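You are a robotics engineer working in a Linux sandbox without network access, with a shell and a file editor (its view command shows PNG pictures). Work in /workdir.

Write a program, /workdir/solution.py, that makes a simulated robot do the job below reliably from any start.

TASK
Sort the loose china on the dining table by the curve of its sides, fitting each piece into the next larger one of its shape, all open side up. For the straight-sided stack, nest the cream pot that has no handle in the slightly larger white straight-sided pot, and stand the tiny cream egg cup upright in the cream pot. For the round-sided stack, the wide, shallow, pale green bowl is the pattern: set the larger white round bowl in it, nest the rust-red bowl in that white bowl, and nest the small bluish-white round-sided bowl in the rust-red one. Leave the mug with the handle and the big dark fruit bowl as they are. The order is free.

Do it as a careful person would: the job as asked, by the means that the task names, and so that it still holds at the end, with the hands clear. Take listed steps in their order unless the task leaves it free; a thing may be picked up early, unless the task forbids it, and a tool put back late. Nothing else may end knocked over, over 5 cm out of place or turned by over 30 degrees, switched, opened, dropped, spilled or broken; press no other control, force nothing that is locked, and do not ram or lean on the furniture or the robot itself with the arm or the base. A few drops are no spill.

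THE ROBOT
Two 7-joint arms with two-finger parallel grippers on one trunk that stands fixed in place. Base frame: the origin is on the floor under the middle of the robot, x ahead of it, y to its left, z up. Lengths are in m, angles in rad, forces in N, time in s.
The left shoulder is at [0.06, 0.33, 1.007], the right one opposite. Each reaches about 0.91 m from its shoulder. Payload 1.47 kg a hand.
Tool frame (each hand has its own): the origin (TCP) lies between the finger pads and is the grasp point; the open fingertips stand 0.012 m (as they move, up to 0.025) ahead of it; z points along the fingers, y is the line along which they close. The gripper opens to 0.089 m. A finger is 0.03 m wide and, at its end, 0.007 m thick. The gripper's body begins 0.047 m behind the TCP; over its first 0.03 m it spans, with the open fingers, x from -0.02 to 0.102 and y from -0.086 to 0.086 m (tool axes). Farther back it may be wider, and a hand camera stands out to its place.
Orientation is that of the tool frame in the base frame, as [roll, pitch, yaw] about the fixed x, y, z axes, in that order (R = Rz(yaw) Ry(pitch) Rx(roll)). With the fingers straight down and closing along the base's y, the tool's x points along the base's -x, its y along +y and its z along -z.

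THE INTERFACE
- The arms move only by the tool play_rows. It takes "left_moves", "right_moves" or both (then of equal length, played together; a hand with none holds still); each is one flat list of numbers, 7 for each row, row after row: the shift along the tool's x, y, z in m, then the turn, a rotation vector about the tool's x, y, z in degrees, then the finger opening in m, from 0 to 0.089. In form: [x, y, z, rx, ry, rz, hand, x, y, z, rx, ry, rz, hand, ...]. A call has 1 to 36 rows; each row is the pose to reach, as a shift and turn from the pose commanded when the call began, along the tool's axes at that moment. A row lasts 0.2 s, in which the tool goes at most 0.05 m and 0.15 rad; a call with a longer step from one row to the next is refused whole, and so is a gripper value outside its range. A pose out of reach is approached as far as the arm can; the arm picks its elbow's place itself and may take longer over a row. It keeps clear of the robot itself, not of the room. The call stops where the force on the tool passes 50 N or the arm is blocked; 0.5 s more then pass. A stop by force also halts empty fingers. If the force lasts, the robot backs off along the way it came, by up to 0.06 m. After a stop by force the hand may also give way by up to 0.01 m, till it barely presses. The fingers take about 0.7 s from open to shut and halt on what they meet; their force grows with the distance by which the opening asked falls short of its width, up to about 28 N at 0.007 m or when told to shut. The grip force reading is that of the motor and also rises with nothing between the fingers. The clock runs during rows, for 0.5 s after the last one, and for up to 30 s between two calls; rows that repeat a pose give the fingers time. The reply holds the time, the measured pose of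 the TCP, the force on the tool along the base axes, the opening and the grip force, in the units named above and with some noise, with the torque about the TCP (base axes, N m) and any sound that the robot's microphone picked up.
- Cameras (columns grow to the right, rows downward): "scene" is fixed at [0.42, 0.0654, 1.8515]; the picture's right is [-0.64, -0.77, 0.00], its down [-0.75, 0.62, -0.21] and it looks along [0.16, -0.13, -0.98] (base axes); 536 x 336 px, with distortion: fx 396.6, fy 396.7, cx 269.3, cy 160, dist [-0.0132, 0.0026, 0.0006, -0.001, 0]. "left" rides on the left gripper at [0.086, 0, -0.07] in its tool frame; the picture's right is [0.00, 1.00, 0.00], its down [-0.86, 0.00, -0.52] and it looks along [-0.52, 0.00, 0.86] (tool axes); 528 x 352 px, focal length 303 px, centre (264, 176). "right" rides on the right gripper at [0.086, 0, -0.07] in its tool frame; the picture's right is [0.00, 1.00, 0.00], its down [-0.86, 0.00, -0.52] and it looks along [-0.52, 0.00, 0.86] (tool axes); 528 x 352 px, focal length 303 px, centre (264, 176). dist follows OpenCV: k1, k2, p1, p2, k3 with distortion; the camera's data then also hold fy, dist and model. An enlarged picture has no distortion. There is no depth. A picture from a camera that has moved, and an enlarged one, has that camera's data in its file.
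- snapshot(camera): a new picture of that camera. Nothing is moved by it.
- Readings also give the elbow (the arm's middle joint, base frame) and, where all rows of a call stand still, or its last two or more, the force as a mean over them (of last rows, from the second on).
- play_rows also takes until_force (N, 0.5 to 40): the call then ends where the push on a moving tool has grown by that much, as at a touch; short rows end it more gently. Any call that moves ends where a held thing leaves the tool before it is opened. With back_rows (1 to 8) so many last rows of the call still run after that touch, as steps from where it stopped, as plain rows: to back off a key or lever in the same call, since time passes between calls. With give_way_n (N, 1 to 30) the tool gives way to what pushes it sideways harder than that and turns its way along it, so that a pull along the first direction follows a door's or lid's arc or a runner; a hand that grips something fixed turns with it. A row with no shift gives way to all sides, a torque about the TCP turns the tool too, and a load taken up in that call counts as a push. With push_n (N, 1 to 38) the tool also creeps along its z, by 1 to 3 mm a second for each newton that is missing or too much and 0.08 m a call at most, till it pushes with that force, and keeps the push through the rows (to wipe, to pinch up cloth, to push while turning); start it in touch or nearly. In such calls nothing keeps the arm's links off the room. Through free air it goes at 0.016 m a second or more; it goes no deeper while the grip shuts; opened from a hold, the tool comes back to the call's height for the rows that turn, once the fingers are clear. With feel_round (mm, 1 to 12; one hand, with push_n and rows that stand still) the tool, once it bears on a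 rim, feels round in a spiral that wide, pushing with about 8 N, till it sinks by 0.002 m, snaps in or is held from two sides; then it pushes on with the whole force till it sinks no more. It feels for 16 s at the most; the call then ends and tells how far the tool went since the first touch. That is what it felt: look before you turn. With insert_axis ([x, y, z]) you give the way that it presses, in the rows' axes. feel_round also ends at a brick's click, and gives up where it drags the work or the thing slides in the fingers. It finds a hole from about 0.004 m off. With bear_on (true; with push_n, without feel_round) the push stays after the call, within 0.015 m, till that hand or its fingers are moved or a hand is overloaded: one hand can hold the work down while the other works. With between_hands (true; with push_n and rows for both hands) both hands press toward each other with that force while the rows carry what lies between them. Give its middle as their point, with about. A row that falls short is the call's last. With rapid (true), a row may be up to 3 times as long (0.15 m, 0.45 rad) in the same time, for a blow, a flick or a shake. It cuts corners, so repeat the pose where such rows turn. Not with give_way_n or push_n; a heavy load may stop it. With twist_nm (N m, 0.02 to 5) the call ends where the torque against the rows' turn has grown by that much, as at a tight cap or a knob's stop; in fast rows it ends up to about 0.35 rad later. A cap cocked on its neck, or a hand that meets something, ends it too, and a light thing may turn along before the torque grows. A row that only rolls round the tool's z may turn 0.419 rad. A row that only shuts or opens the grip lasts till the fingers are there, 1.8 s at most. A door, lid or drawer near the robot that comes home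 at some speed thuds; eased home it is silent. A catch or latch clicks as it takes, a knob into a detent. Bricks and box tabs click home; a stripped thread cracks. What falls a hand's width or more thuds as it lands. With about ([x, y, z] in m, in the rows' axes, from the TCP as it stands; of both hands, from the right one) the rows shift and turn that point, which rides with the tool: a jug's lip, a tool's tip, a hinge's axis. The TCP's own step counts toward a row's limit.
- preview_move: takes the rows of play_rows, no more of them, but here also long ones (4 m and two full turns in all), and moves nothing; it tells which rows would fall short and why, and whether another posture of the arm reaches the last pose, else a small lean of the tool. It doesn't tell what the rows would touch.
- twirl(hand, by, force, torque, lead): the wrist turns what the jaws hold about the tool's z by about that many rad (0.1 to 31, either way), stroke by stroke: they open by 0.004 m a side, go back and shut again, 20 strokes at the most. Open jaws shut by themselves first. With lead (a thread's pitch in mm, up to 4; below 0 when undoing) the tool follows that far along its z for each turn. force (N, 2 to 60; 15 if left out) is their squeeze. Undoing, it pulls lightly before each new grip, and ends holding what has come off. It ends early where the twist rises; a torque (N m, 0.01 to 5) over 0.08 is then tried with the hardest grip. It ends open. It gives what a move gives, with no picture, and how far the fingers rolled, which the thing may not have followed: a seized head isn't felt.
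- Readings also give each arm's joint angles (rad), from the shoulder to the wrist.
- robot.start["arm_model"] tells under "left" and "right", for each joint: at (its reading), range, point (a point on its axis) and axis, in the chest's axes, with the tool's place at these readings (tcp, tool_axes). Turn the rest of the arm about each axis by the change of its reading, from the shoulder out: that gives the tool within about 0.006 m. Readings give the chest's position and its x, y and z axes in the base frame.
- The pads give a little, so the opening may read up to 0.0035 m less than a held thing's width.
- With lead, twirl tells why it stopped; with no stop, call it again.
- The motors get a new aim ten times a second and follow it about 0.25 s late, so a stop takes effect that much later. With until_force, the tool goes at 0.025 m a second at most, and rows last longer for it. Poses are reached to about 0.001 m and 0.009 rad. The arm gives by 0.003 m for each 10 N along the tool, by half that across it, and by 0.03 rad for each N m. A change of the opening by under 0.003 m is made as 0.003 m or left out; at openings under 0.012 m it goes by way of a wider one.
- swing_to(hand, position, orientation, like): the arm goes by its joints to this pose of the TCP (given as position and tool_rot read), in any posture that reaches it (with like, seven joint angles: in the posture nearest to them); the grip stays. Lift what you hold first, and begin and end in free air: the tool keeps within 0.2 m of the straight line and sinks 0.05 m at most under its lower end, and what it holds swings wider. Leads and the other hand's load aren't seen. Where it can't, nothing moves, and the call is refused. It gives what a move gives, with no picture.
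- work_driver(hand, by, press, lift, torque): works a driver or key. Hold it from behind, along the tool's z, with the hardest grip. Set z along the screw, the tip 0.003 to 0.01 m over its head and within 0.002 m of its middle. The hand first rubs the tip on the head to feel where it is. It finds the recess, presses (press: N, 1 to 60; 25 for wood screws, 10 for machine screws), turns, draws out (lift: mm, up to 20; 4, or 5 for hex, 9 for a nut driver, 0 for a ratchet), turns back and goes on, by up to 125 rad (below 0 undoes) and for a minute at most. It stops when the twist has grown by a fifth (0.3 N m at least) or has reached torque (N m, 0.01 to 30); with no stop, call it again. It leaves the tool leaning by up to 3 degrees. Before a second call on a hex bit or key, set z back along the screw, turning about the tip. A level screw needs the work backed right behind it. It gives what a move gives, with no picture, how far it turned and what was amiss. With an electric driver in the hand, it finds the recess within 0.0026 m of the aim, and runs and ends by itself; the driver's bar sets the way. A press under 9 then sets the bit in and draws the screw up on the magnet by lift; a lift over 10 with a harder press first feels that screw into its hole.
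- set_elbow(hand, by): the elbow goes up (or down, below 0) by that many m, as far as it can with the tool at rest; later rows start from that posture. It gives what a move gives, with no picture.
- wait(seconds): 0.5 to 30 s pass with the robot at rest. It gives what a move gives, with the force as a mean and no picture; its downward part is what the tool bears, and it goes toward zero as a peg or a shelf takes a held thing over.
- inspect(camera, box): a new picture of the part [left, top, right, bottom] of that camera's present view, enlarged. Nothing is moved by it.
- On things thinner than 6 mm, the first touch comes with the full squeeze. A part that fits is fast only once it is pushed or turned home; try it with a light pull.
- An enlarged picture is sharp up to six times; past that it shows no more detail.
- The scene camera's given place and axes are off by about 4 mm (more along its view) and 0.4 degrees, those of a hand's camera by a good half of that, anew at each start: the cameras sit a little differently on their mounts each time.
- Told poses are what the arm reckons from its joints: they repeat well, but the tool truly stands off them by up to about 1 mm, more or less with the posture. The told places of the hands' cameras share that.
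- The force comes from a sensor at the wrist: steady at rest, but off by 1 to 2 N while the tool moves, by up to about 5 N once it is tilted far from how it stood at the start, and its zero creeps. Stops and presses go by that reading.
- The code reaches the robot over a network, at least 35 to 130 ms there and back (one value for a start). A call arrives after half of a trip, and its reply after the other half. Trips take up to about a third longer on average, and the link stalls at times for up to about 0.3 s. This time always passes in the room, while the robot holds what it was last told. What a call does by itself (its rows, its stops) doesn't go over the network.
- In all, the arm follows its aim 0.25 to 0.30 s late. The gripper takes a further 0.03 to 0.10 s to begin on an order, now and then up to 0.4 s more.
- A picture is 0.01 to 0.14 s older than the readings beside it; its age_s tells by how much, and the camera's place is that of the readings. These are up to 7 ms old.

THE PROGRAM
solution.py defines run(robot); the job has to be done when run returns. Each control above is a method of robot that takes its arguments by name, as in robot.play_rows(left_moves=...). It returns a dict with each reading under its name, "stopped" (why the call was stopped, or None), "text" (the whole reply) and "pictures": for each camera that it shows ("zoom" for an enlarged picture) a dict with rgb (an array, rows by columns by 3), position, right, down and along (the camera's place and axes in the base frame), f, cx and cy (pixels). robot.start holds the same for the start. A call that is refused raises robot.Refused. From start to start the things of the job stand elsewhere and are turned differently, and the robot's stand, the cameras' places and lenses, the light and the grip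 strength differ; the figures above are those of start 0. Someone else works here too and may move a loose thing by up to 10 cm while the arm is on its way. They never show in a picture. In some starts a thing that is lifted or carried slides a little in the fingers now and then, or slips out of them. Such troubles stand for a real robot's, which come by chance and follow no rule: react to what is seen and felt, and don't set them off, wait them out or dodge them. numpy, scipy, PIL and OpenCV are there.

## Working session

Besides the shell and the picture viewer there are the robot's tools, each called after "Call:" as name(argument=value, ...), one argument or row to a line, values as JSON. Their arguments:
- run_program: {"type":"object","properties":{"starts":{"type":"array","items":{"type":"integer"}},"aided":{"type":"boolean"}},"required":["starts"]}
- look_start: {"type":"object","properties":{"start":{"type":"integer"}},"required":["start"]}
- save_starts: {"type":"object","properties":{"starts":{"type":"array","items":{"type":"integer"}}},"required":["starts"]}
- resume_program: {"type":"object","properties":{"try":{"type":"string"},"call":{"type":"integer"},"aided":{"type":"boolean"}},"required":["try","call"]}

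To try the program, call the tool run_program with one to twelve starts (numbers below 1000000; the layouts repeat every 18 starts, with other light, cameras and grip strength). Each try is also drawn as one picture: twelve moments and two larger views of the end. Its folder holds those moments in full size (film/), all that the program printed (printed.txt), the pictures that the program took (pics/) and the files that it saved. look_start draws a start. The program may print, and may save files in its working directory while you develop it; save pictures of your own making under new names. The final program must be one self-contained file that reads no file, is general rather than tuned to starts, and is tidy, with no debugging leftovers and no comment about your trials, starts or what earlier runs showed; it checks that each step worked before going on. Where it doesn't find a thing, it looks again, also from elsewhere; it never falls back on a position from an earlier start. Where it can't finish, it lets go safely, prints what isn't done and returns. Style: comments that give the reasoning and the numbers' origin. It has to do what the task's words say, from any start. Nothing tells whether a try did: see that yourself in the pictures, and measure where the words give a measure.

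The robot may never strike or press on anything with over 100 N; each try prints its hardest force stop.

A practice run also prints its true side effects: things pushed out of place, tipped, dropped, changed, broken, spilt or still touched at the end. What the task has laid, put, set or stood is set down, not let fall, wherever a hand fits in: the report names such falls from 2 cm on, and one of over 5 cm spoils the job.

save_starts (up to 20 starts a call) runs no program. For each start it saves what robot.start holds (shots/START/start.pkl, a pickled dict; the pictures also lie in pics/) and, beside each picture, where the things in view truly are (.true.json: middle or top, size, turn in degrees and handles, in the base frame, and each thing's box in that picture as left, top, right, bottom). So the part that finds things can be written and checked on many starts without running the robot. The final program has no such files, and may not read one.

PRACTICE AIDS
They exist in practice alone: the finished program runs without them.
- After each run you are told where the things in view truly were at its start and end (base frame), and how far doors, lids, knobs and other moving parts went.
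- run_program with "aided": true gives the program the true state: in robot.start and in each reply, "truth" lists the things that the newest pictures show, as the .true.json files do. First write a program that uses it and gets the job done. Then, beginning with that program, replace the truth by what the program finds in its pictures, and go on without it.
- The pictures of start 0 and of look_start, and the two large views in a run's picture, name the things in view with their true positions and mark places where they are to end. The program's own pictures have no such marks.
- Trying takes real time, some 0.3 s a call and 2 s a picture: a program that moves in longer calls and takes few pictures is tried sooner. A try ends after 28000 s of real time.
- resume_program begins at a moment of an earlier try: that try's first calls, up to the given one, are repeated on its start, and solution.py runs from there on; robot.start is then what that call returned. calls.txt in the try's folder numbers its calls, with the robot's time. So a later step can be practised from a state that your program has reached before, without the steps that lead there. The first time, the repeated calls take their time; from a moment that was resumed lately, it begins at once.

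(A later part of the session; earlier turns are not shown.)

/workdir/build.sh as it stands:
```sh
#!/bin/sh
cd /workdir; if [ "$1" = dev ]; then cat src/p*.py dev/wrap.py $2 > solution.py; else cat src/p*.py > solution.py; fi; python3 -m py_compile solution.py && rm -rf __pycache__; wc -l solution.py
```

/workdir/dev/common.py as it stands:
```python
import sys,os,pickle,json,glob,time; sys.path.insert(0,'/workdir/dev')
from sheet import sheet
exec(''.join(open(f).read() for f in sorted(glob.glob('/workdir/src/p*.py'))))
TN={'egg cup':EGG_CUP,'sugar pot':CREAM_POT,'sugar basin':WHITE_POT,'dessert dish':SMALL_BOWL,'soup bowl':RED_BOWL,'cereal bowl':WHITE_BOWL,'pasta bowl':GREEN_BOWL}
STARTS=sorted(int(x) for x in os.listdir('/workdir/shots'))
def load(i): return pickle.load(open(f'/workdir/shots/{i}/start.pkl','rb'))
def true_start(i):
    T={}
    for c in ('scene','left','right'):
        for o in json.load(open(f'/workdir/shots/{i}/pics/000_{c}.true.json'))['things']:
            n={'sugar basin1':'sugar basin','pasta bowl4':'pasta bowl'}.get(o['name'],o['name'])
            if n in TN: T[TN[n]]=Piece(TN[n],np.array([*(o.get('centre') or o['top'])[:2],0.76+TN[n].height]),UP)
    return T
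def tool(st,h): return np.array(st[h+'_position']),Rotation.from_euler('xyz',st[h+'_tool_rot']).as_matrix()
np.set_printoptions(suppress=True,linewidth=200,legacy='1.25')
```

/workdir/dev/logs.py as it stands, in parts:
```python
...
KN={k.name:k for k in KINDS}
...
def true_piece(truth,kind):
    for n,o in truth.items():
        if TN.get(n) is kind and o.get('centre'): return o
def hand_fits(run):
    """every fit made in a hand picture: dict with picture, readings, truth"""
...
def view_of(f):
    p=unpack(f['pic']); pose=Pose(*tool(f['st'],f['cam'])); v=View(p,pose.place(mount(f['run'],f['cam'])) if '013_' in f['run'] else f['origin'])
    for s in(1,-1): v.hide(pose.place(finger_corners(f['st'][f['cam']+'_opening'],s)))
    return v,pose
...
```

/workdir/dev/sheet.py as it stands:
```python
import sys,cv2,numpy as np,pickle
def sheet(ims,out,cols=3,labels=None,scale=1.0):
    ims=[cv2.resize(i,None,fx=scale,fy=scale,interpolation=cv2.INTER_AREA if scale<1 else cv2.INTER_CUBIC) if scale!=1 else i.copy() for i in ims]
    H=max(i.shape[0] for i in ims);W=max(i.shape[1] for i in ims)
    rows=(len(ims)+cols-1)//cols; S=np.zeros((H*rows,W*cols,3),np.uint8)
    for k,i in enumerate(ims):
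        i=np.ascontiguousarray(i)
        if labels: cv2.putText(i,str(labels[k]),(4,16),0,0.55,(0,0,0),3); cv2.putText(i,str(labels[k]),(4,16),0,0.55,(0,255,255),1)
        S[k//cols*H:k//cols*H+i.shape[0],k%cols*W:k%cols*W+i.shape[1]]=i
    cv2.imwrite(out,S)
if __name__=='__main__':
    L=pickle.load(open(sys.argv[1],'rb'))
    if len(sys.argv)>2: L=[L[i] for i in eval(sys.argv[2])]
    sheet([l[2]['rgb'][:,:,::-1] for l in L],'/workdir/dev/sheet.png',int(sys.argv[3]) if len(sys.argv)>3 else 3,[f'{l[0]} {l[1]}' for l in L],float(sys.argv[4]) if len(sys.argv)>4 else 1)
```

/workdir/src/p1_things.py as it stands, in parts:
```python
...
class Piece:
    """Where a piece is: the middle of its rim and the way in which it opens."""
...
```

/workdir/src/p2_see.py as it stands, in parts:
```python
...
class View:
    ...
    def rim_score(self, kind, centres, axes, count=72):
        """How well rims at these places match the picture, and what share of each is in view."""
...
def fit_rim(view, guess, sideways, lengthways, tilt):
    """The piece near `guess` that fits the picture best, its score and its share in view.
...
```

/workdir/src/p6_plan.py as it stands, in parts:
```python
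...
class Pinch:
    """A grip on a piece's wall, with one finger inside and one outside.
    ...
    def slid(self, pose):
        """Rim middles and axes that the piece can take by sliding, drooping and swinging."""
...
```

```bash
cd /workdir && cat src/p6_plan.py src/p7_job.py
```

```text
# ---------------------------------------------------------------------------- planning

STANDOFF = 0.085    # from this far back along the wall the camera sees a piece's whole rim
HEADINGS = np.radians(np.arange(-110, 111, 10))     # about the arm's bearing; the wrist allows these
# The gripper's body and camera (tool frame), with the fingers' links as they stand when shut.
BODY = np.array([(x, y, z) for x in (-0.02, 0.04, 0.102) for y in (-0.06, 0, 0.06)
                 for z in (-0.047, -0.1)] + [(0, -0.055, -0.033), (0, 0.055, -0.033)])
CLEAR = 0.022       # under a carried piece's foot; a slide in the fingers takes up to half of it
PINCH_OPENING = 0.024   # puts the inner finger in the middle of the egg cup, the tightest place


@dataclass(frozen=True)
class Pinch:
    """A grip on a piece's wall, with one finger inside and one outside.

    The piece lies toward `side` (+1 or -1) of the tool's y axis. The fingers lie flat on the wall
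    and may `slant` along it (rad), which lets the wrist stay nearer to the shoulder.
    """
    kind: Kind
    side: int
    slant: float

    @property
    def down(self):
        """The way down the wall, in the tool frame."""
        return np.array([-np.sin(self.slant), 0, np.cos(self.slant)])

    def backed(self, pose, by=STANDOFF):
        """The pose drawn back up the wall."""
        return pose.shifted(-by * pose.rotation @ self.down)

    @property
    def held(self):
        """The piece in the tool frame."""
        kind, lean = self.kind, np.radians(self.kind.lean)
        inward = np.array([0, self.side, 0])
        axis = np.sin(lean) * inward - np.cos(lean) * self.down
        out = -np.cos(lean) * inward - np.sin(lean) * self.down
        # The outer pad touches with its middle, the inner with its edges, 15 mm to each side.
        outer = 0.985 * kind.radius     # the walls are faceted; this is their mean radius
        radius = (outer + np.sqrt((outer - WALL) ** 2 - 0.015 ** 2)) / 2
        depth = kind.depth - 0.008 * np.sin(self.slant)     # a slanting finger's corner dips
        return Piece(kind, np.array([0, 0, TIP]) - radius * out - depth * self.down, axis)

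    def slid(self, pose):
        """Rim middles and axes that the piece can take by sliding, drooping and swinging."""
        held, pivot = self.held, np.array([0, 0, TIP]) - self.kind.depth * self.down
        slide, droop, swing = np.random.default_rng(0).uniform(-1, 1, (3, 3000, 1))
        along_wall = np.cross([0, 1, 0], self.down)
        turns = Rotation.from_rotvec(0.35 * droop * along_wall + 0.25 * swing * [0, 1, 0])
        centres = pivot + self.kind.depth * abs(slide) * self.down + turns.apply(held.centre - pivot)
        return pose.place(centres), turns.apply(held.axis) @ pose.rotation.T


def pose_for(held, piece, heading):
    """The tool pose, with the camera toward `heading`, that puts a held piece where `piece` is."""
    def frame(axis, ahead):
        across = unit(np.cross(axis, ahead))
        return np.column_stack([np.cross(across, axis), across, axis])

    rotation = frame(piece.axis, level(heading)) @ frame(held.axis, np.array([1.0, 0, 0])).T
    return Pose(piece.centre - rotation @ held.centre, rotation)


def awkwardness(arm, pinch, piece, heading, others, table):
    """What speaks against holding a piece at that place with that heading; inf if it can't be."""
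    pose = pose_for(pinch.held, piece, heading)
    strain = max(arm.strain(p) for p in (pose, pinch.backed(pose), pose.shifted(STANDOFF * UP)))
    if strain == np.inf:
        return np.inf
    finger = finger_corners(PINCH_OPENING, -pinch.side)
    points = pose.place(np.vstack([finger, finger * [0, 1, 1], BODY]))
    room = min([other.wall_distance(points).min() for other in others] + [points[:, 2].min() - TABLE])
    if room < -0.002:
        return np.inf
    return (strain + 3 * max(0, 1 - room / 0.02) + 2 * table.cluttered(pose.place(BODY)).mean()
            + 0.2 * abs(heading - arm.bearing(piece.centre)))


@dataclass(frozen=True)
class Plan:
    """Which arm takes a piece how, and with which headings it picks it up and sets it down."""
    arm: Arm
    pinch: Pinch
    pick: float
    put: float
    cost: float

    @property
    def grip(self):
        return self.pinch.kind, self.arm, self.pinch.side


def best_heading(arm, pinch, piece, others, table):
    headings = arm.bearing(piece.centre) + HEADINGS
    costs = [awkwardness(arm, pinch, piece, heading, others, table) for heading in headings]
    return min(zip(costs, headings))


def plans(arms, piece, goal, table):
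    """All ways to bring a piece to its goal in one carry, the best first."""
    others = table.others(piece.kind)
    beside_goal = [other for other in others if apart(other.centre, goal.centre) > other.kind.radius]
    found = []
    for arm in arms:
        for side in (1, -1):
            for slant in range(0, 36, 5):
                pinch = Pinch(piece.kind, side, np.radians(slant))
                first, pick = best_heading(arm, pinch, piece, others, table)
                if first < np.inf:
                    second, put = best_heading(arm, pinch, goal, beside_goal, table)
                    found.append(Plan(arm, pinch, pick, put, first + second + slant / 8))
    return sorted((plan for plan in found if plan.cost < np.inf), key=lambda plan: plan.cost)


def relay(arms, piece, goal, table):
    """The cost of having one arm leave the piece for the other, the spot, and the plans to it."""
    kind = piece.kind
    cells = np.stack(np.meshgrid(np.arange(0.5, 0.8, 0.02), np.arange(-0.2, 0.21, 0.02), [TABLE]), -1)
    cells = cells.reshape(-1, 3)
    disc = np.vstack([share * (kind.radius + 0.02) * spokes(UP, 24)[0] for share in (0.3, 0.65, 1)])
    free = table.survey.bare(cells[:, None] + disc).mean(1) > 0.97
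    free &= cells[:, 0] > table.front + kind.radius + 0.01
    for other in table.others(kind):
        free &= apart(cells, other.centre) > other.kind.radius + kind.radius + 0.03
    options = [(np.inf, None, [])]
    for cell in sorted(cells[free], key=lambda cell: apart(cell, np.array([0.62, 0, 0])))[:12:3]:
        spot = standing(kind, cell)
        there, on = plans(arms, piece, spot, table), plans(arms, spot, goal, table)
        if there and on:
            options.append((there[0].cost + on[0].cost, spot, there))
    return min(options, key=lambda option: option[0])


def route(piece, goal, table):
    """The places of the rim's middle on the way to above the goal.

    A piece that slips comes to least harm low over bare wood. So the way bends round the other
    china and off the table's edge, and rises only where something has to be passed over.
    """
    kind, others = piece.kind, table.others(piece.kind)
    t = np.linspace(0, 1, 61)[:, None]
    straight = piece.centre + t * t * (3 - 2 * t) * (goal.centre - piece.centre)
    across = np.cross(UP, unit(goal.centre - piece.centre + 1e-6))
    bulges = np.linspace(-0.3, 0.3, 13)
    ways = np.array([straight + 3 * t * (1 - t) * ((1 - t) * first + t * second) * across
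                     for first in bulges for second in bulges])
    under, overlap = np.full(ways.shape[:2], TABLE), np.zeros(ways.shape[:2])
    for other in others:    # the margin is for the outer finger and for what the survey errs
        depth = other.kind.radius + kind.radius + 0.025 - apart(ways, other.centre)
        under = np.maximum(under, np.where(depth > 0, other.centre[2], TABLE))
        overlap = np.maximum(overlap, depth / 0.03)
    footprint = ways[..., None, :] * [1, 1, 0] + TABLE * UP + (kind.radius + 0.01) * spokes(UP, 12)[0]
    brink = np.maximum(table.front + kind.base + 0.03 - ways[..., 0], 0) / 0.03
    beyond = ways[..., 0] > max(piece.centre[0], goal.centre[0]) + 0.005    # toward the end of reach
    risk = 2 * (under > TABLE) + 4 * (overlap + brink) + 3 * table.cluttered(footprint).mean(-1) + 20 * beyond
    steps = apart(ways[:, 1:], ways[:, :-1])
    best = np.argmin((steps * (1 + risk[:, 1:])).sum(1))
    way, gone = ways[best], np.r_[0, np.cumsum(steps[best])]
    ramps = under[best] - 1.5 * abs(gone[:, None] - gone)
    way[:, 2] = ramps.max(1) + CLEAR + kind.height
    return way


def carry_poses(held, way, first, last, step):
    """Tool poses that take a level piece along a way while the heading goes from first to last."""
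    # The TCP swings round the piece, and a row may turn by 0.15 rad: both count toward a step.
    length = np.r_[0, np.cumsum(np.linalg.norm(np.diff(way, axis=0), axis=1) + 1e-6)]
    turn = abs(last - first)
    count = int(max((length[-1] + turn * held.kind.radius) / step, turn * 0.2 / step)) + 1
    shares = np.linspace(0, 1, count + 1)
    places = np.column_stack([np.interp(shares * length[-1], length, column) for column in way.T])
    return [pose_for(held, Piece(held.kind, place, UP), first + share * (last - first))
            for share, place in zip(shares, places)]


def look_poses(arm, point, distance):
    """Poses that show a point in the middle of the picture, the best first.

    A view about 30 degrees off plumb shows both where a rim is and how it is tilted.
    """
    bearing, rated = arm.bearing(point), []
    for lean in np.radians([0, 15, 30, 45]):
        for turn in np.radians([0, 45, -45, 90, -90]):
            rotation = leaning(bearing, lean) @ Rotation.from_rotvec([0, 0, turn]).as_matrix()
            sight = rotation @ unit(np.array([-0.4, 0, 0.9]))   # just over the fingertips
            pose = Pose(point - distance * sight - rotation @ [0.086, 0, -0.07], rotation)
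            slant = abs(np.arccos(-sight[2]) - np.radians(30))
            rated.append((2 * arm.strain(pose) + 2 * slant + 0.2 * abs(turn), pose))
    return [pose for cost, pose in sorted(rated, key=lambda pair: pair[0]) if cost < np.inf]


# ---------------------------------------------------------------------------- the job

FOUND = 0.36        # a rim that is there scores 0.45 to 0.8, wood grain and shadows under 0.3
SETBACKS = 12       # attempts at one stack that may fail
LOOKOUTS = np.array([(x, y, TABLE) for y in (0.12, -0.12, 0.36, -0.36) for x in (0.62, 0.82)])


def refit(view, guess, sideways, lengthways=0.002, tilt=1.0):
    """The piece as a hand's camera shows it near the guess; a poor match widens the search."""
    fits = [fit_rim(view, guess, sideways, lengthways, tilt)]
    if fits[0][1] < 0.5:
        fits.append(fit_rim(view, guess, 2 * sideways, 2 * lengthways, 2 * tilt))
    piece, score, _ = max(fits, key=lambda fit: fit[1])
    if score < FOUND:
        raise Trouble(f"the {guess.kind.name} is not where it was")
    return piece


class Job:
    def __init__(self, robot):
        self.robot = robot
        self.arms = [Arm(robot, "left"), Arm(robot, "right")]
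        self.placed = {stack: 1 for stack in STACKS}    # how many of its pieces are in place
        self.table = Table()
        self.held = None        # the gripped piece, in the tool frame
        self.failed = []        # grips that have gone wrong

    def use(self, arm):
        """Gets the other arm out of this one's way."""
        for other in self.arms:
            if other is not arm:
                other.park()
        return arm

    # ---- looking

    def open_rims(self):
        """The pieces that nothing covers, with the heights of their rims."""
        heights = {}
        for stack, count in self.placed.items():
            heights.update({kind: TABLE + kind.height for kind in stack[count - 1:]})
            heights[stack[count - 1]] += sum(kind.floor for kind in stack[:count - 1])
        return heights

    def survey(self):
        self.use(None)
        picture = self.robot.snapshot(camera="scene")["pictures"]["scene"]
        view = View(picture, self.table.survey and self.table.survey.view.origin)
        self.table.take(Survey(self.robot, "scene", view, self.open_rims()))

    def look_at(self, point, distance=0.23):
        """Points the nearer hand's camera there. Returns that arm."""
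        for arm in sorted(self.arms, key=lambda arm: apart(arm.shoulder, point)):
            for pose in look_poses(arm, point, distance)[:4]:
                if self.use(arm).can_pass([pose]):
                    arm.move(pose, WIDE)
                    return arm
        raise Trouble("a place to look at is out of reach")

    def sightings(self, kind):
        """Where a piece may be: where it was last seen, then wherever the hands' cameras see it."""
        if kind in self.table.pieces:
            yield self.table.pieces[kind]
        print(f"Looking for the {kind.name} from elsewhere.")
        for point in LOOKOUTS:
            arm = self.look_at(point, 0.36)
            seen = Survey(self.robot, arm.name, arm.look(), self.open_rims()).pieces
            if kind in seen:
                yield seen[kind]

    def locate(self, kind):
        """Finds a piece and measures it from near by. Returns it with that picture."""
        for guess in self.sightings(kind):
            view = self.look_at(guess.centre).look()
            piece, score, _ = fit_rim(view, guess, 0.01, 0.002, 1)
            if score > FOUND:
                self.table.note(piece)
                return piece, view
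        raise Trouble(f"the {kind.name} is not to be seen")

    def check_stack(self, stack):
        """Measures a stack from the outside in. Returns the last piece that is in its place."""
        top, view = self.locate(stack[self.placed[stack] - 1])
        host = standing(stack[0], refit(view, standing(stack[0], top.centre), 0.005).centre)
        self.table.note(host)
        for count, kind in enumerate(stack[1:self.placed[stack]], 1):
            piece, score, _ = fit_rim(view, host.seat(kind), 0.004, 0.003, 3)
            if score < FOUND or not piece.sits_in(host):
                self.placed[stack] = count
                raise Trouble(f"the {kind.name} is not in its place any more")
            host = upright(piece, host.seat(kind).centre[2])
            self.table.note(host)
        return host

    # ---- one piece

    def pick(self, plan, piece):
        """Pinches the piece, which is measured twice on the way in case it has been moved."""
        arm, pinch = plan.arm, plan.pinch
        near = piece.kind.depth + 0.018
        for standoff, sideways in ((STANDOFF, 0.004), (near, 0.002)):
            arm.move(pinch.backed(pose_for(pinch.held, piece, plan.pick), standoff), PINCH_OPENING)
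            piece = refit(arm.look(), piece, sideways)
        pose = pose_for(pinch.held, piece, plan.pick)
        arm.move(pinch.backed(pose, near - 0.008))
        if arm.feel(pose, 5):
            raise Trouble(f"a finger met something at the {piece.kind.name}")
        arm.grip(0)
        if not arm.holds:
            raise Trouble(f"the fingers missed the {piece.kind.name}")
        return piece

    def check_hold(self, arm):
        """Measures how the piece sits in the fingers. Returns the picture."""
        if not arm.holds:
            raise Trouble(f"the {self.held.kind.name} slipped out of the fingers")
        view = arm.look()
        self.held = arm.pose.holding(refit(view, arm.pose.carrying(self.held), 0.003, 0.004, 4))
        return view

    def carry(self, arm, goal, heading):
        """Takes the held piece, level, to above its goal."""
        way = route(arm.pose.carrying(self.held), goal, self.table)
        poses = carry_poses(self.held, way, arm.pose.heading, heading, 0.022)
        arm.go(arm.line(poses[0], 0.02, self.held.centre) + poses[1:])

    def lower(self, arm, goal, heading):
        """Lowers the held piece till it touches. Returns how far that is above its goal."""
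        seat = pose_for(self.held, goal, heading)
        arm.move(seat.shifted((arm.pose.carrying(self.held).centre[2] - goal.centre[2]) * UP))
        arm.feel(seat.shifted(-0.006 * UP), 3)
        return arm.pose.position[2] - seat.position[2]

    def let_go(self, plan):
        arm = plan.arm
        arm.grip(arm.reading("opening") + 0.009)
        arm.move(plan.pinch.backed(arm.pose), step=0.012)

    def put(self, plan, goal, host):
        arm, kind = plan.arm, goal.kind
        view = self.check_hold(arm)
        if host:
            view.hide(arm.pose.carrying(self.held).hull())
            goal = upright(refit(view, host, 0.002, 0.001, 0.5), host.centre[2]).seat(kind)
            inward = unit((goal.centre - pose_for(self.held, goal, plan.put).position) * [1, 1, 0])
            goal = goal.shifted(kind.aside * inward)
        gap = self.lower(arm, goal, plan.put)
        if not arm.holds:
            raise Trouble(f"the {kind.name} slipped out of the fingers")
        # Where no finger fits between the two walls, the outer one lands on the host's rim.
        if gap > kind.depth + 0.004:
            raise Trouble(f"the {kind.name} does not go down into its place")
        self.let_go(plan)

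    def transfer(self, plan, piece, goal, host):
        """Brings a piece to its goal or, if that fails, back to where it was."""
        arm = plan.arm
        piece = self.pick(plan, piece)
        self.held = arm.pose.holding(piece)
        try:
            arm.move(arm.pose.shifted(0.018 * UP), step=0.01)
            self.check_hold(arm)
            if arm.pose.carrying(self.held).foot[2] < piece.foot[2] + 0.009:
                raise Trouble(f"the {piece.kind.name} slides in the fingers")
            self.carry(arm, goal, plan.put)
            self.put(plan, goal, host)
            self.table.pieces[piece.kind] = goal
        except Trouble:
            if arm.holds:
                self.carry(arm, piece, plan.pick)
                self.lower(arm, piece, plan.pick)
                self.let_go(plan)
            else:
                self.table.pieces[piece.kind] = standing(piece.kind, arm.pose.carrying(self.held).centre)
            raise

    def choose(self, options, piece, goal):
        """The best of the plans that the arm's joints can carry out, rather not one that failed."""
        way = route(piece, goal, self.table)
        options = sorted(options, key=lambda plan: plan.cost + self.failed.count(plan.grip))
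        for plan in options[:8]:
            pinch = plan.pinch
            pick, put = pose_for(pinch.held, piece, plan.pick), pose_for(pinch.held, goal, plan.put)
            carry = carry_poses(pinch.held, way, plan.pick, plan.put, 0.06)
            if self.use(plan.arm).can_pass([pinch.backed(pick), pick, *carry, put, pinch.backed(put)]):
                return plan
        raise Trouble(f"no arm can bring the {piece.kind.name} to its place")

    def bring(self, piece, host):
        """Sets a piece in its host or, if no arm reaches both well, between the two arms."""
        kind, goal = piece.kind, host.seat(piece.kind)
        options = plans(self.arms, piece, goal, self.table)
        cost = options[0].cost if options else np.inf
        if cost > 3:
            relayed, spot, first_legs = relay(self.arms, piece, goal, self.table)
            if relayed + 2 < cost:
                goal, host, options = spot, None, first_legs
        plan = self.choose(options, piece, goal)
        print(f"The {plan.arm.name} arm sets the {kind.name} "
              + (f"in the {host.kind.name}." if host else "down for the other arm."))
        try:
            self.transfer(plan, piece, goal, host)
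        except Trouble:
            self.failed.append(plan.grip)
            raise
        return host is not None and refit(plan.arm.look(), goal, 0.004, 0.003, 3).sits_in(host)

    # ---- the whole

    def recover(self):
        """Frees the hands after an attempt that failed."""
        for arm in self.arms:
            if arm.holds:
                arm.feel(arm.pose.shifted((TABLE + TIP - arm.pose.position[2]) * UP), 3)
            if not arm.parked:
                arm.grip(PINCH_OPENING)
                arm.move(arm.pose.shifted(max(0, TABLE + 0.16 - arm.pose.position[2]) * UP), step=0.012)

    def build(self, stack):
        """Works at a stack till a look shows it complete. Returns whether it is."""
        for _ in range(2 * len(stack) + SETBACKS):
            try:
                self.survey()
                host = self.check_stack(stack)
                if self.placed[stack] == len(stack):
                    return True
                piece, _ = self.locate(stack[self.placed[stack]])
                if piece.sits_in(host) or self.bring(piece, host):
                    self.placed[stack] += 1
            except (Trouble, self.robot.Refused) as trouble:
                print(f"Setback: {trouble}.")
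                self.recover()
        return False


def run(robot):
    job = Job(robot)
    # The first stack is checked again at the end, as it has stood unwatched.
    done = {stack: job.build(stack) for stack in STACKS + STACKS[:1]}
    job.use(None)
    for stack in STACKS:
        if not done[stack]:
            left = ", ".join(kind.name for kind in stack[job.placed[stack]:]) or "the last check"
            print(f"Not done in the {stack[0].name}: {left}.")
```

```bash
cd /workdir && ls dev runs && cat dev/wrap.py && cat dev/summ.py && cat dev/logs.py && cat dev/t_held.py
```

```text
dev:
base.py
cands.pkl
common.py
e1.py
e2.py
e3.py
e4.py
e5.py
e6.py
fing.py
fing2.py
logs.py
m0.png
m1.png
m2.png
mont.py
prof.py
reach.py
rimprof.py
sheet.png
sheet.py
sheet2.png
show.sh
summ.py
t_bias.py
t_cal.py
t_cal2.py
t_close.py
t_edge.py
t_err.py
t_hand.py
t_hand2.py
t_held.py
t_nest.py
t_plan.py
t_red.py
t_refit.py
t_route.py
t_scene.py
t_scene2.py
t_show.py
tr.py
wrap.py

runs:
002_start0
003_start0
004_start0
005_start0
006_start3
007_start0
010_start0
011_start0
012_start0
013_start1
013_start10
013_start12
013_start2
013_start4
013_start5
014_start6
015_start11
015_start13
015_start6
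015_start7
015_start8
015_start9


# ======== dev logging (not part of the final program)
import pickle as _pk, time as _tm, traceback as _tb, sys as _sys
_TN={'egg cup':EGG_CUP,'sugar pot':CREAM_POT,'sugar basin':WHITE_POT,'dessert dish':SMALL_BOWL,'soup bowl':RED_BOWL,'cereal bowl':WHITE_BOWL,'pasta bowl':GREEN_BOWL}
_LOG=[]; _S={'truth':{},'n':0,'t':0}
def _true(kind):
    for n,o in _S['truth'].items():
        if _TN.get(n) is kind: return o
def _brief(o): return f"{o['name']} {o.get('centre')} tilt {o.get('tilt')} z {o.get('foot_top_z')}"
class _Proxy:
    def __init__(s,r): s._r=r; s.start=r.start; s.Refused=r.Refused; s._note(r.start)
    def _note(s,rep):
        for o in rep.get('truth') or []: _S['truth'][o['name']]=o
        _S['t']=rep.get('t',_S['t'])
    def __getattr__(s,name):
        f=getattr(s._r,name)
        def call(**k):
            rep=f(**k); _S['n']+=1; s._note(rep)
            pics={c:{**p,'rgb':cv2.imencode('.png',np.asarray(p['rgb'])[:,:,::-1])[1]} for c,p in (rep.get('pictures') or {}).items()}
            _LOG.append(dict(n=_S['n'],call=name,args=k,rep={**{a:b for a,b in rep.items() if a not in('pictures','arm_model')},'pictures':pics}))
            if name in('play_rows','swing_to'):
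                h=k.get('hand') or ('left' if 'left_moves' in k else 'right')
                hold=''
                if rep[h+'_opening']<0.03 and _S.get('kind') and _true(_S['kind']):
                    o=_true(_S['kind']); hold=f" | {o['centre']} tilt {o['tilt']} z {o['foot_top_z']}"
                print(f"   #{_S['n']} t{rep['t']:.1f} {name[:5]} {h[0]} {len(k.get(h+'_moves',[]))//7}r p{rep[h+'_position']} F{rep[h+'_force']} q{np.round(rep[h+'_joint angles'],1).tolist()} op {rep[h+'_opening']} {rep[h+'_finger_force']}{hold} {(rep['stopped'] or '')[:50]}{' SOUND '+str(rep['sound']) if rep.get('sound') else ''}")
            if name=='preview_move' and 'fall short' in rep['text']: print('   preview',rep['text'][:300])
            return rep
        return call
_fit_rim=fit_rim
def fit_rim(view,guess,*a,**k):
    r=_fit_rim(view,guess,*a,**k); o=_true(guess.kind); p=r[0]; err=''
    if o and o.get('centre'):
        mid=p.centre-p.axis*p.kind.height/2; err=f"err {np.round((mid-o['centre'])*1e3,1)} true tilt {o['tilt']}"
    _LOG.append(dict(n=_S['n'],call='fit',kind=guess.kind.name,guess=(guess.centre,guess.axis),spread=a,fit=(p.centre,p.axis),score=r[1],seen=r[2],origin=view.origin,truth=dict(_S['truth'])))
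    print(f"     {'SURVEY' if view.origin[2]>1.5 else ''}fit #{_S['n']} {guess.kind.name} at {np.round(p.centre,3)} moved {np.round((p.centre-guess.centre)*1e3,1)} tilt {p.tilt:.1f} score {r[1]:.2f} seen {r[2]:.2f} {err}")
    return r
_pick=Job.pick
def _pick2(self,plan,piece,*a,**k):
    _S['kind']=piece.kind
    print(f"  PLAN {plan.arm.name} side {plan.pinch.side} slant {np.degrees(plan.pinch.slant):.0f} pick {np.degrees(plan.pick):.0f} put {np.degrees(plan.put):.0f} cost {plan.cost:.1f}")
    return _pick(self,plan,piece,*a,**k)
Job.pick=_pick2
_run=run
def run(robot):
    np.set_printoptions(suppress=True,legacy='1.25'); t0=_tm.time()
    try: _run(_Proxy(robot))
    except Exception: _tb.print_exc(file=_sys.stdout)
    finally:
        _pk.dump(_LOG,open('log.pkl','wb')); print('robot t',_S['t'],'calls',_S['n'],'cpu',round(_tm.process_time()),'real',round(_tm.time()-t0)); print('='*1600)
from logs import *
import re
for run in sorted(glob.glob('/workdir/runs/'+sys.argv[1]+'*')):
    if not os.path.exists(run+'/log.pkl'): continue
    L=pickle.load(open(run+'/log.pkl','rb')); truth={}; kind=None; out=[]; tg=0; held=False; mins=[]
    for l in L:
        if l['call']=='fit':
            if l['origin'][2]<1.5:
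                if not held: kind=KN[l['kind']]
                if l['score']<0.47: mins.append(f"#{l['n']}{l['kind'][:3]}{l['score']:.2f}")
            continue
        before=dict(truth); r=l['rep']
        for o in r.get('truth') or []: truth[o['name']]=o
        if l['call']!='play_rows': continue
        h='left' if 'left_moves' in l['args'] else 'right'; m=l['args'][h+'_moves']
        a,b=true_piece(before,kind) if kind else None,true_piece(truth,kind) if kind else None
        if m==[0]*7: held=True; tg=r['t']; out.append(f"| {kind.name[:3]} {h[0]}"); continue
        if held and m[-1]>0:
            held=False
            if a and b: out.append(f"fall{(a['foot_top_z'][0]-b['foot_top_z'][0])*1e3:.0f}"+(f" tilt{a['tilt']}>{b['tilt']}" if max(a['tilt'],b['tilt'])>3 else ''))
        elif held and r[h+'_opening']<0.002:
            held=False; out.append(f"SLIP#{l['n']} +{r['t']-tg:.1f}s tcpz {r[h+'_position'][2]:.3f} -> tilt {b and b['tilt']} {b and b['foot_top_z']}")
        elif held and b and b['tilt']>6: out.append(f"slid#{l['n']}+{r['t']-tg:.1f}s:{b['tilt']}")
    print(run.split('/')[-1],' '.join(out))
    print('    end tilts',[true_piece(truth,k)['tilt'] for k in KINDS if true_piece(truth,k)],'low',' '.join(mins))
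    for s in open(run+'/printed.txt'):
        if re.match(r'Setback|Looking|Not done|Traceback|   preview',s): print('    ',s.strip()[:170])
from common import *
KN={k.name:k for k in KINDS}
def unpack(p): return {**p,'rgb':cv2.imdecode(p['rgb'],1)[:,:,::-1]}
def true_piece(truth,kind):
    for n,o in truth.items():
        if TN.get(n) is kind and o.get('centre'): return o
def hand_fits(run):
    """every fit made in a hand picture: dict with picture, readings, truth"""
    L=pickle.load(open(run+'/log.pkl','rb')); st={}; out=[]; pic=None; k=0
    for l in L:
        if l['call']=='fit':
            if l['origin'][2]<1.5: out.append({**l,'pic':pic,'cam':cam,'st':dict(st),'run':run,'second':k>0}); k+=1
        else:
            st.update({a:b for a,b in l['rep'].items() if a!='pictures'})
            if l['call']=='snapshot': cam=l['args']['camera']; pic=l['rep']['pictures'][cam]; k=0
    return out
def view_of(f):
    p=unpack(f['pic']); pose=Pose(*tool(f['st'],f['cam'])); v=View(p,pose.place(mount(f['run'],f['cam'])) if '013_' in f['run'] else f['origin'])
    for s in(1,-1): v.hide(pose.place(finger_corners(f['st'][f['cam']+'_opening'],s)))
    return v,pose
def draw(img,v,piece,col,sc=1):
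    o=spokes(piece.axis,60)[0]
    for p in v.project(piece.centre+piece.kind.radius*o-BEVEL*piece.axis): cv2.circle(img,tuple(np.int32((p+.5)*sc)),1,col,-1)

_M={}
def mount(run,h):
    if (run,h) not in _M:
        s=load(int(run.split('start')[1])); _M[run,h]=camera_mount(s['pictures'][h],*tool(s,h),s[h+'_opening'])
    return _M[run,h]
from logs import *
import re
for run in sorted(glob.glob('/workdir/runs/'+sys.argv[1]+'*')):
    plans_=[]; n=0
    for s in open(run+'/printed.txt'):
        m=re.search(r'#(\d+)',s)
        if m: n=int(m[1])
        m=re.search(r'PLAN \w+ side (\S+) slant (\S+)',s)
        if m: plans_.append((n,int(m[1]),np.radians(float(m[2]))))
    row=[]
    for f in hand_fits(run):
        k=KN[f['kind']]; o=true_piece(f['truth'],k)
        if f['second'] or tuple(f['spread'])!=(0.003,0.004,4): continue
        v,pose=view_of(f); _,side,slant=[p for p in plans_ if p[0]<f['n']][-1]; t0=time.time()
        p,s=search_rim([v],k,*Pinch(k,side,slant).slid(pose))
        e=lambda c,a:np.linalg.norm(c-a*k.height/2-o['centre'])*1e3
        row.append(f"{k.name[:3]} {e(p.centre,p.axis):.1f}/{e(*f['fit']):.1f} t{p.tilt:.0f}/{o['tilt']} s{s:.2f}")
    print(run[-8:],' | '.join(row),round(time.time()-t0,1))
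```

```bash
cd /workdir/dev && python3 summ.py 015 | head -120; ls ../runs | tail -20
```

```text
015_start11 | cre r fall2 | egg r fall0 | whi l fall0 | rus l fall6 | sma r fall0 | sma l fall6
    end tilts [0, 0, 0, 0, 0, 0, 0] low #106pal0.40 #106pal0.40
015_start13 | cre r fall12 | egg r fall0 | whi l fall0 | rus l fall1 | sma r fall-1 | sma l fall0
    end tilts [0, 0, 0, 0, 0, 0, 0] low 
015_start6 | cre r SLIP#28 +3.3s tcpz 0.909 -> tilt 0 [0.76, 0.815] | cre r fall12 | egg r fall0 | whi l slid#153+1.0s:7 SLIP#155 +5.0s tcpz 0.915 -> tilt 8 [0.75, 0.835] | whi l fall0 | rus l fall2 | sma r fall-1 | sma l fall1
    end tilts [0, 0, 0, 0, 0, 0, 0] low #127whi0.09 #127whi0.09 #154whi0.38 #154whi0.41 #184pal0.42 #184pal0.43 #213rus0.46 #213rus0.45
     Setback: the right arm was stopped in row 8 (right hand): the held thing left the tool; the commanded pose is now the measured one.
     Setback: the white bowl is not where it was.
     Setback: the left arm was stopped in row 15 (left hand): the held thing left the tool; the commanded pose is now the measured one.
015_start7 | cre r fall3 | egg r fall0 | whi l fall0 | rus l fall5 | sma r fall-1 | sma l fall0
    end tilts [0, 0, 0, 0, 0, 0, 0] low #105pal0.40 #105pal0.41 #135rus0.46 #135rus0.46 #140rus0.17 #152rus0.46
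015_start8 | cre r fall3 | egg r fall0 | whi r fall0 | rus l fall6 | sma r fall2
    end tilts [0, 0, 0, 0, 0, 0, 0] low #101pal0.44 #101pal0.45 #130rus0.42 #130rus0.42
015_start9 | cre r fall2 | egg r fall0 | whi l fall0 | rus l fall6 | sma r fall0 | sma l fall0
    end tilts [0, 0, 0, 0, 0, 0, 0] low #22cre0.09 #22cre0.10 #129pal0.44 #129pal0.44 #158rus0.46 #158rus0.46
     Setback: the cream pot is not where it was.
     Setback: the right arm falls short of its aim.
004_start0
005_start0
006_start3
007_start0
010_start0
011_start0
012_start0
013_start1
013_start10
013_start12
013_start2
013_start4
013_start5
014_start6
015_start11
015_start13
015_start6
015_start7
015_start8
015_start9
```

```bash
cd /workdir && ./build.sh && cat dev/common.py && cat > dev/t_held2.py <<'EOF'
from logs import *
import re
tot=[]
for run in sorted(glob.glob('/workdir/runs/'+sys.argv[1]+'*')):
    if not os.path.exists(run+'/log.pkl'): continue
    plans_=[]; n=0
    for s in open(run+'/printed.txt'):
        m=re.search(r'#(\d+)',s)
        if m: n=int(m[1])
        m=re.search(r'PLAN \w+ side (\S+) slant (\S+)',s)
        if m: plans_.append((n,int(m[1]),np.radians(float(m[2]))))
    row=[]
    for f in hand_fits(run):
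        k=KN[f['kind']]; o=true_piece(f['truth'],k)
        if f['second'] or tuple(f['spread'])!=(0.003,0.004,4): continue
        v,pose=view_of(f); _,side,slant=[p for p in plans_ if p[0]<f['n']][-1]; t0=time.time()
        p0,s0,_=fit_rim(v,Piece(k,*f['guess']),0.003,0.004,4)
        c,a=Pinch(k,side,slant).slid(pose)
        b=np.argmax(v.rim_score(k,c,a,36)[0])
        p,s,_=fit_rim(v,Piece(k,c[b],a[b]),0.002,0.002,2)
        e=lambda p:np.linalg.norm(p.centre-p.axis*k.height/2-o['centre'])*1e3
        tot.append((e(p0),s0,e(p),s,o['tilt']))
        if max(e(p0),e(p))>3 or s0<.5 or o['tilt']>4: row.append(f"#{f['n']}{k.name[:3]} {e(p0):.1f} s{s0:.2f} > {e(p):.1f} s{s:.2f} t{p0.tilt:.0f}/{p.tilt:.0f}/{o['tilt']}")
    print(run[-8:],' | '.join(row),round(time.time()-t0,1))
tot=np.array(tot); print(len(tot),np.percentile(tot,[5,50,95],axis=0).round(2))
EOF
cd dev && python3 t_held2.py 01[35]
```

```text
1115 solution.py
import sys,os,pickle,json,glob,time; sys.path.insert(0,'/workdir/dev')
from sheet import sheet
exec(''.join(open(f).read() for f in sorted(glob.glob('/workdir/src/p*.py'))))
TN={'egg cup':EGG_CUP,'sugar pot':CREAM_POT,'sugar basin':WHITE_POT,'dessert dish':SMALL_BOWL,'soup bowl':RED_BOWL,'cereal bowl':WHITE_BOWL,'pasta bowl':GREEN_BOWL}
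STARTS=sorted(int(x) for x in os.listdir('/workdir/shots'))
def load(i): return pickle.load(open(f'/workdir/shots/{i}/start.pkl','rb'))
def true_start(i):
    T={}
    for c in ('scene','left','right'):
        for o in json.load(open(f'/workdir/shots/{i}/pics/000_{c}.true.json'))['things']:
            n={'sugar basin1':'sugar basin','pasta bowl4':'pasta bowl'}.get(o['name'],o['name'])
            if n in TN: T[TN[n]]=Piece(TN[n],np.array([*(o.get('centre') or o['top'])[:2],0.76+TN[n].height]),UP)
    return T
def tool(st,h): return np.array(st[h+'_position']),Rotation.from_euler('xyz',st[h+'_tool_rot']).as_matrix()
np.set_printoptions(suppress=True,linewidth=200,legacy='1.25')
3_start1 #99whi 0.9 s0.65 > 10.0 s0.56 t2/7/2 | #102whi 1.4 s0.57 > 22.8 s0.39 t1/19/1 | #126rus 1.5 s0.68 > 6.9 s0.62 t2/1/2 | #149rus 1.0 s0.66 > 16.6 s0.52 t3/15/3 | #152rus 0.9 s0.58 > 19.5 s0.50 t1/22/0 | #208sma 0.5 s0.70 > 3.6 s0.65 t1/3/1 0.4
_start10 #52egg 2.2 s0.59 > 5.6 s0.53 t1/13/0 | #55egg 2.2 s0.64 > 6.1 s0.59 t2/18/2 | #108rus 2.2 s0.59 > 24.7 s0.41 t2/23/2 | #111rus 2.4 s0.57 > 25.5 s0.51 t2/22/2 | #162sma 3.2 s0.64 > 2.0 s0.64 t6/5/5 | #165sma 1.6 s0.69 > 1.1 s0.69 t4/4/5 | #197sma 3.1 s0.68 > 2.7 s0.68 t0/0/0 | #227sma 1.6 s0.65 > 1.6 s0.65 t5/5/5 0.3
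_start12 #27cre 1.1 s0.66 > 1.5 s0.66 t6/7/7 | #54egg 1.4 s0.58 > 4.5 s0.58 t1/6/1 | #57egg 2.3 s0.57 > 3.1 s0.57 t1/7/1 | #114rus 0.9 s0.66 > 20.7 s0.53 t0/20/1 0.3
3_start2 #54egg 2.3 s0.63 > 5.5 s0.57 t3/8/2 | #57egg 3.0 s0.64 > 5.7 s0.55 t2/14/1 | #109rus 0.8 s0.55 > 13.1 s0.29 t3/12/3 | #172sma 3.2 s0.73 > 2.8 s0.68 t1/2/1 0.3
3_start4 #129rus 1.5 s0.50 > 21.1 s0.45 t1/21/1 0.3
3_start5 #27cre 3.0 s0.51 > 1.3 s0.51 t0/1/1 | #85whi 1.3 s0.55 > 9.6 s0.47 t0/7/0 | #112rus 0.9 s0.58 > 20.2 s0.48 t1/20/1 0.4
_start11 #63egg 3.1 s0.56 > 6.3 s0.51 t0/17/1 | #106whi 2.2 s0.54 > 4.1 s0.48 t0/1/1 | #136rus 1.3 s0.54 > 23.7 s0.44 t0/24/1 | #166sma 0.6 s0.60 > 3.1 s0.58 t0/1/0 0.4
_start13 #135rus 2.3 s0.61 > 2.3 s0.61 t6/6/6 0.3
5_start6 #154whi 13.3 s0.38 > 1.2 s0.57 t2/6/6 0.3
5_start7 #61egg 2.0 s0.61 > 4.3 s0.62 t1/7/0 | #105whi 1.5 s0.52 > 9.3 s0.45 t0/7/1 0.4
5_start8 #57egg 1.8 s0.55 > 7.7 s0.50 t1/14/2 | #59egg 2.2 s0.61 > 4.6 s0.56 t2/9/1 | #130rus 1.0 s0.49 > 1.0 s0.49 t1/1/1 0.3
5_start9 #84egg 1.8 s0.64 > 3.4 s0.62 t1/4/0 0.3
151 [[ 0.52  0.53  0.6   0.48  0.  ]
 [ 1.42  0.63  1.41  0.62  1.  ]
 [ 2.76  0.7  18.08  0.69  4.  ]]
```

```bash
cd /workdir && cat > dev/t_clut.py <<'EOF'
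from common import *
import collections
D=collections.defaultdict(list)
for i in range(18):
    for o in json.load(open(f'/workdir/shots/{i}/pics/000_scene.true.json'))['things']:
        D[o['name']].append(o)
for n,L in D.items():
    o=L[0]; print(n,len(L),{k:v for k,v in o.items() if k not in('name','box')})
EOF
cd dev; python3 t_clut.py | cut -c1-260; python3 - <<'EOF'
import pickle
L=pickle.load(open('/workdir/runs/015_start6/log.pkl','rb'))
for l in L:
    if l['n']==155 and l['call']!='fit':
        for o in l['rep']['truth']:
            if 'cereal' in o['name']: print(o)
EOF
```

```text
sugar pot 18 {'centre': [0.532, 0.029, 0.788], 'size': [0.08, 0.076, 0.055], 'yaw': -95.0, 'tilt': 0, 'foot_top_z': [0.76, 0.815]}
sugar basin1 18 {'top': [0.748, -0.105, 0.765], 'size': [0.061, 0.061], 'yaw': 8.0}
egg cup 18 {'centre': [0.53, -0.059, 0.784], 'size': [0.048, 0.046, 0.048], 'yaw': 4.0, 'tilt': 0, 'foot_top_z': [0.76, 0.808]}
counter sugar 18 {'top': [0.532, 0.029, 0.765], 'size': [0.048, 0.048], 'yaw': -95.0}
cereal bowl 18 {'centre': [0.589, -0.204, 0.788], 'size': [0.15, 0.146, 0.056], 'yaw': 11.0, 'tilt': 0, 'foot_top_z': [0.76, 0.816]}
pasta bowl4 18 {'top': [0.81, 0.11, 0.767], 'size': [0.095, 0.095], 'yaw': 90.0}
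soup bowl 18 {'centre': [0.597, 0.2, 0.791], 'size': [0.14, 0.136, 0.061], 'yaw': 77.0, 'tilt': 0, 'foot_top_z': [0.76, 0.821]}
cereal bowl4 18 {'top': [0.589, -0.204, 0.767], 'size': [0.061, 0.061], 'yaw': 11.0}
dessert dish 18 {'centre': [0.834, -0.292, 0.783], 'size': [0.11, 0.107, 0.046], 'yaw': 1.0, 'tilt': 0, 'foot_top_z': [0.76, 0.806]}
soup bowl3 18 {'top': [0.597, 0.2, 0.767], 'size': [0.055, 0.055], 'yaw': 77.0}
sugar basin 3 {'centre': [0.738, 0.031, 0.79], 'size': [0.1, 0.095, 0.06], 'yaw': -105.0, 'tilt': 0, 'foot_top_z': [0.76, 0.82]}
napkin 4 {'centre': [0.679, -0.348, 0.761], 'corners': [[0.541, -0.211, 0.766], [0.541, -0.489, 0.761], [0.818, -0.485, 0.761], [0.808, -0.21, 0.762]], 'top_z': 0.766, 'own_corners': [[0.818, -0.485, 0.761], [0.808, -0.21, 0.762], [0.541, -0.211, 0.766], [0.54
pasta bowl 1 {'centre': [0.81, 0.11, 0.783], 'size': [0.21, 0.205, 0.047], 'yaw': 90.0, 'tilt': 0, 'foot_top_z': [0.76, 0.807]}
{'name': 'cereal bowl', 'centre': [0.554, -0.006, 0.793], 'size': [0.15, 0.146, 0.056], 'yaw': 129.0, 'tilt': 8, 'foot_top_z': [0.75, 0.835]}
{'name': 'cereal bowl4', 'top': [0.557, -0.007, 0.772], 'size': [0.061, 0.061], 'yaw': 129.0}
```

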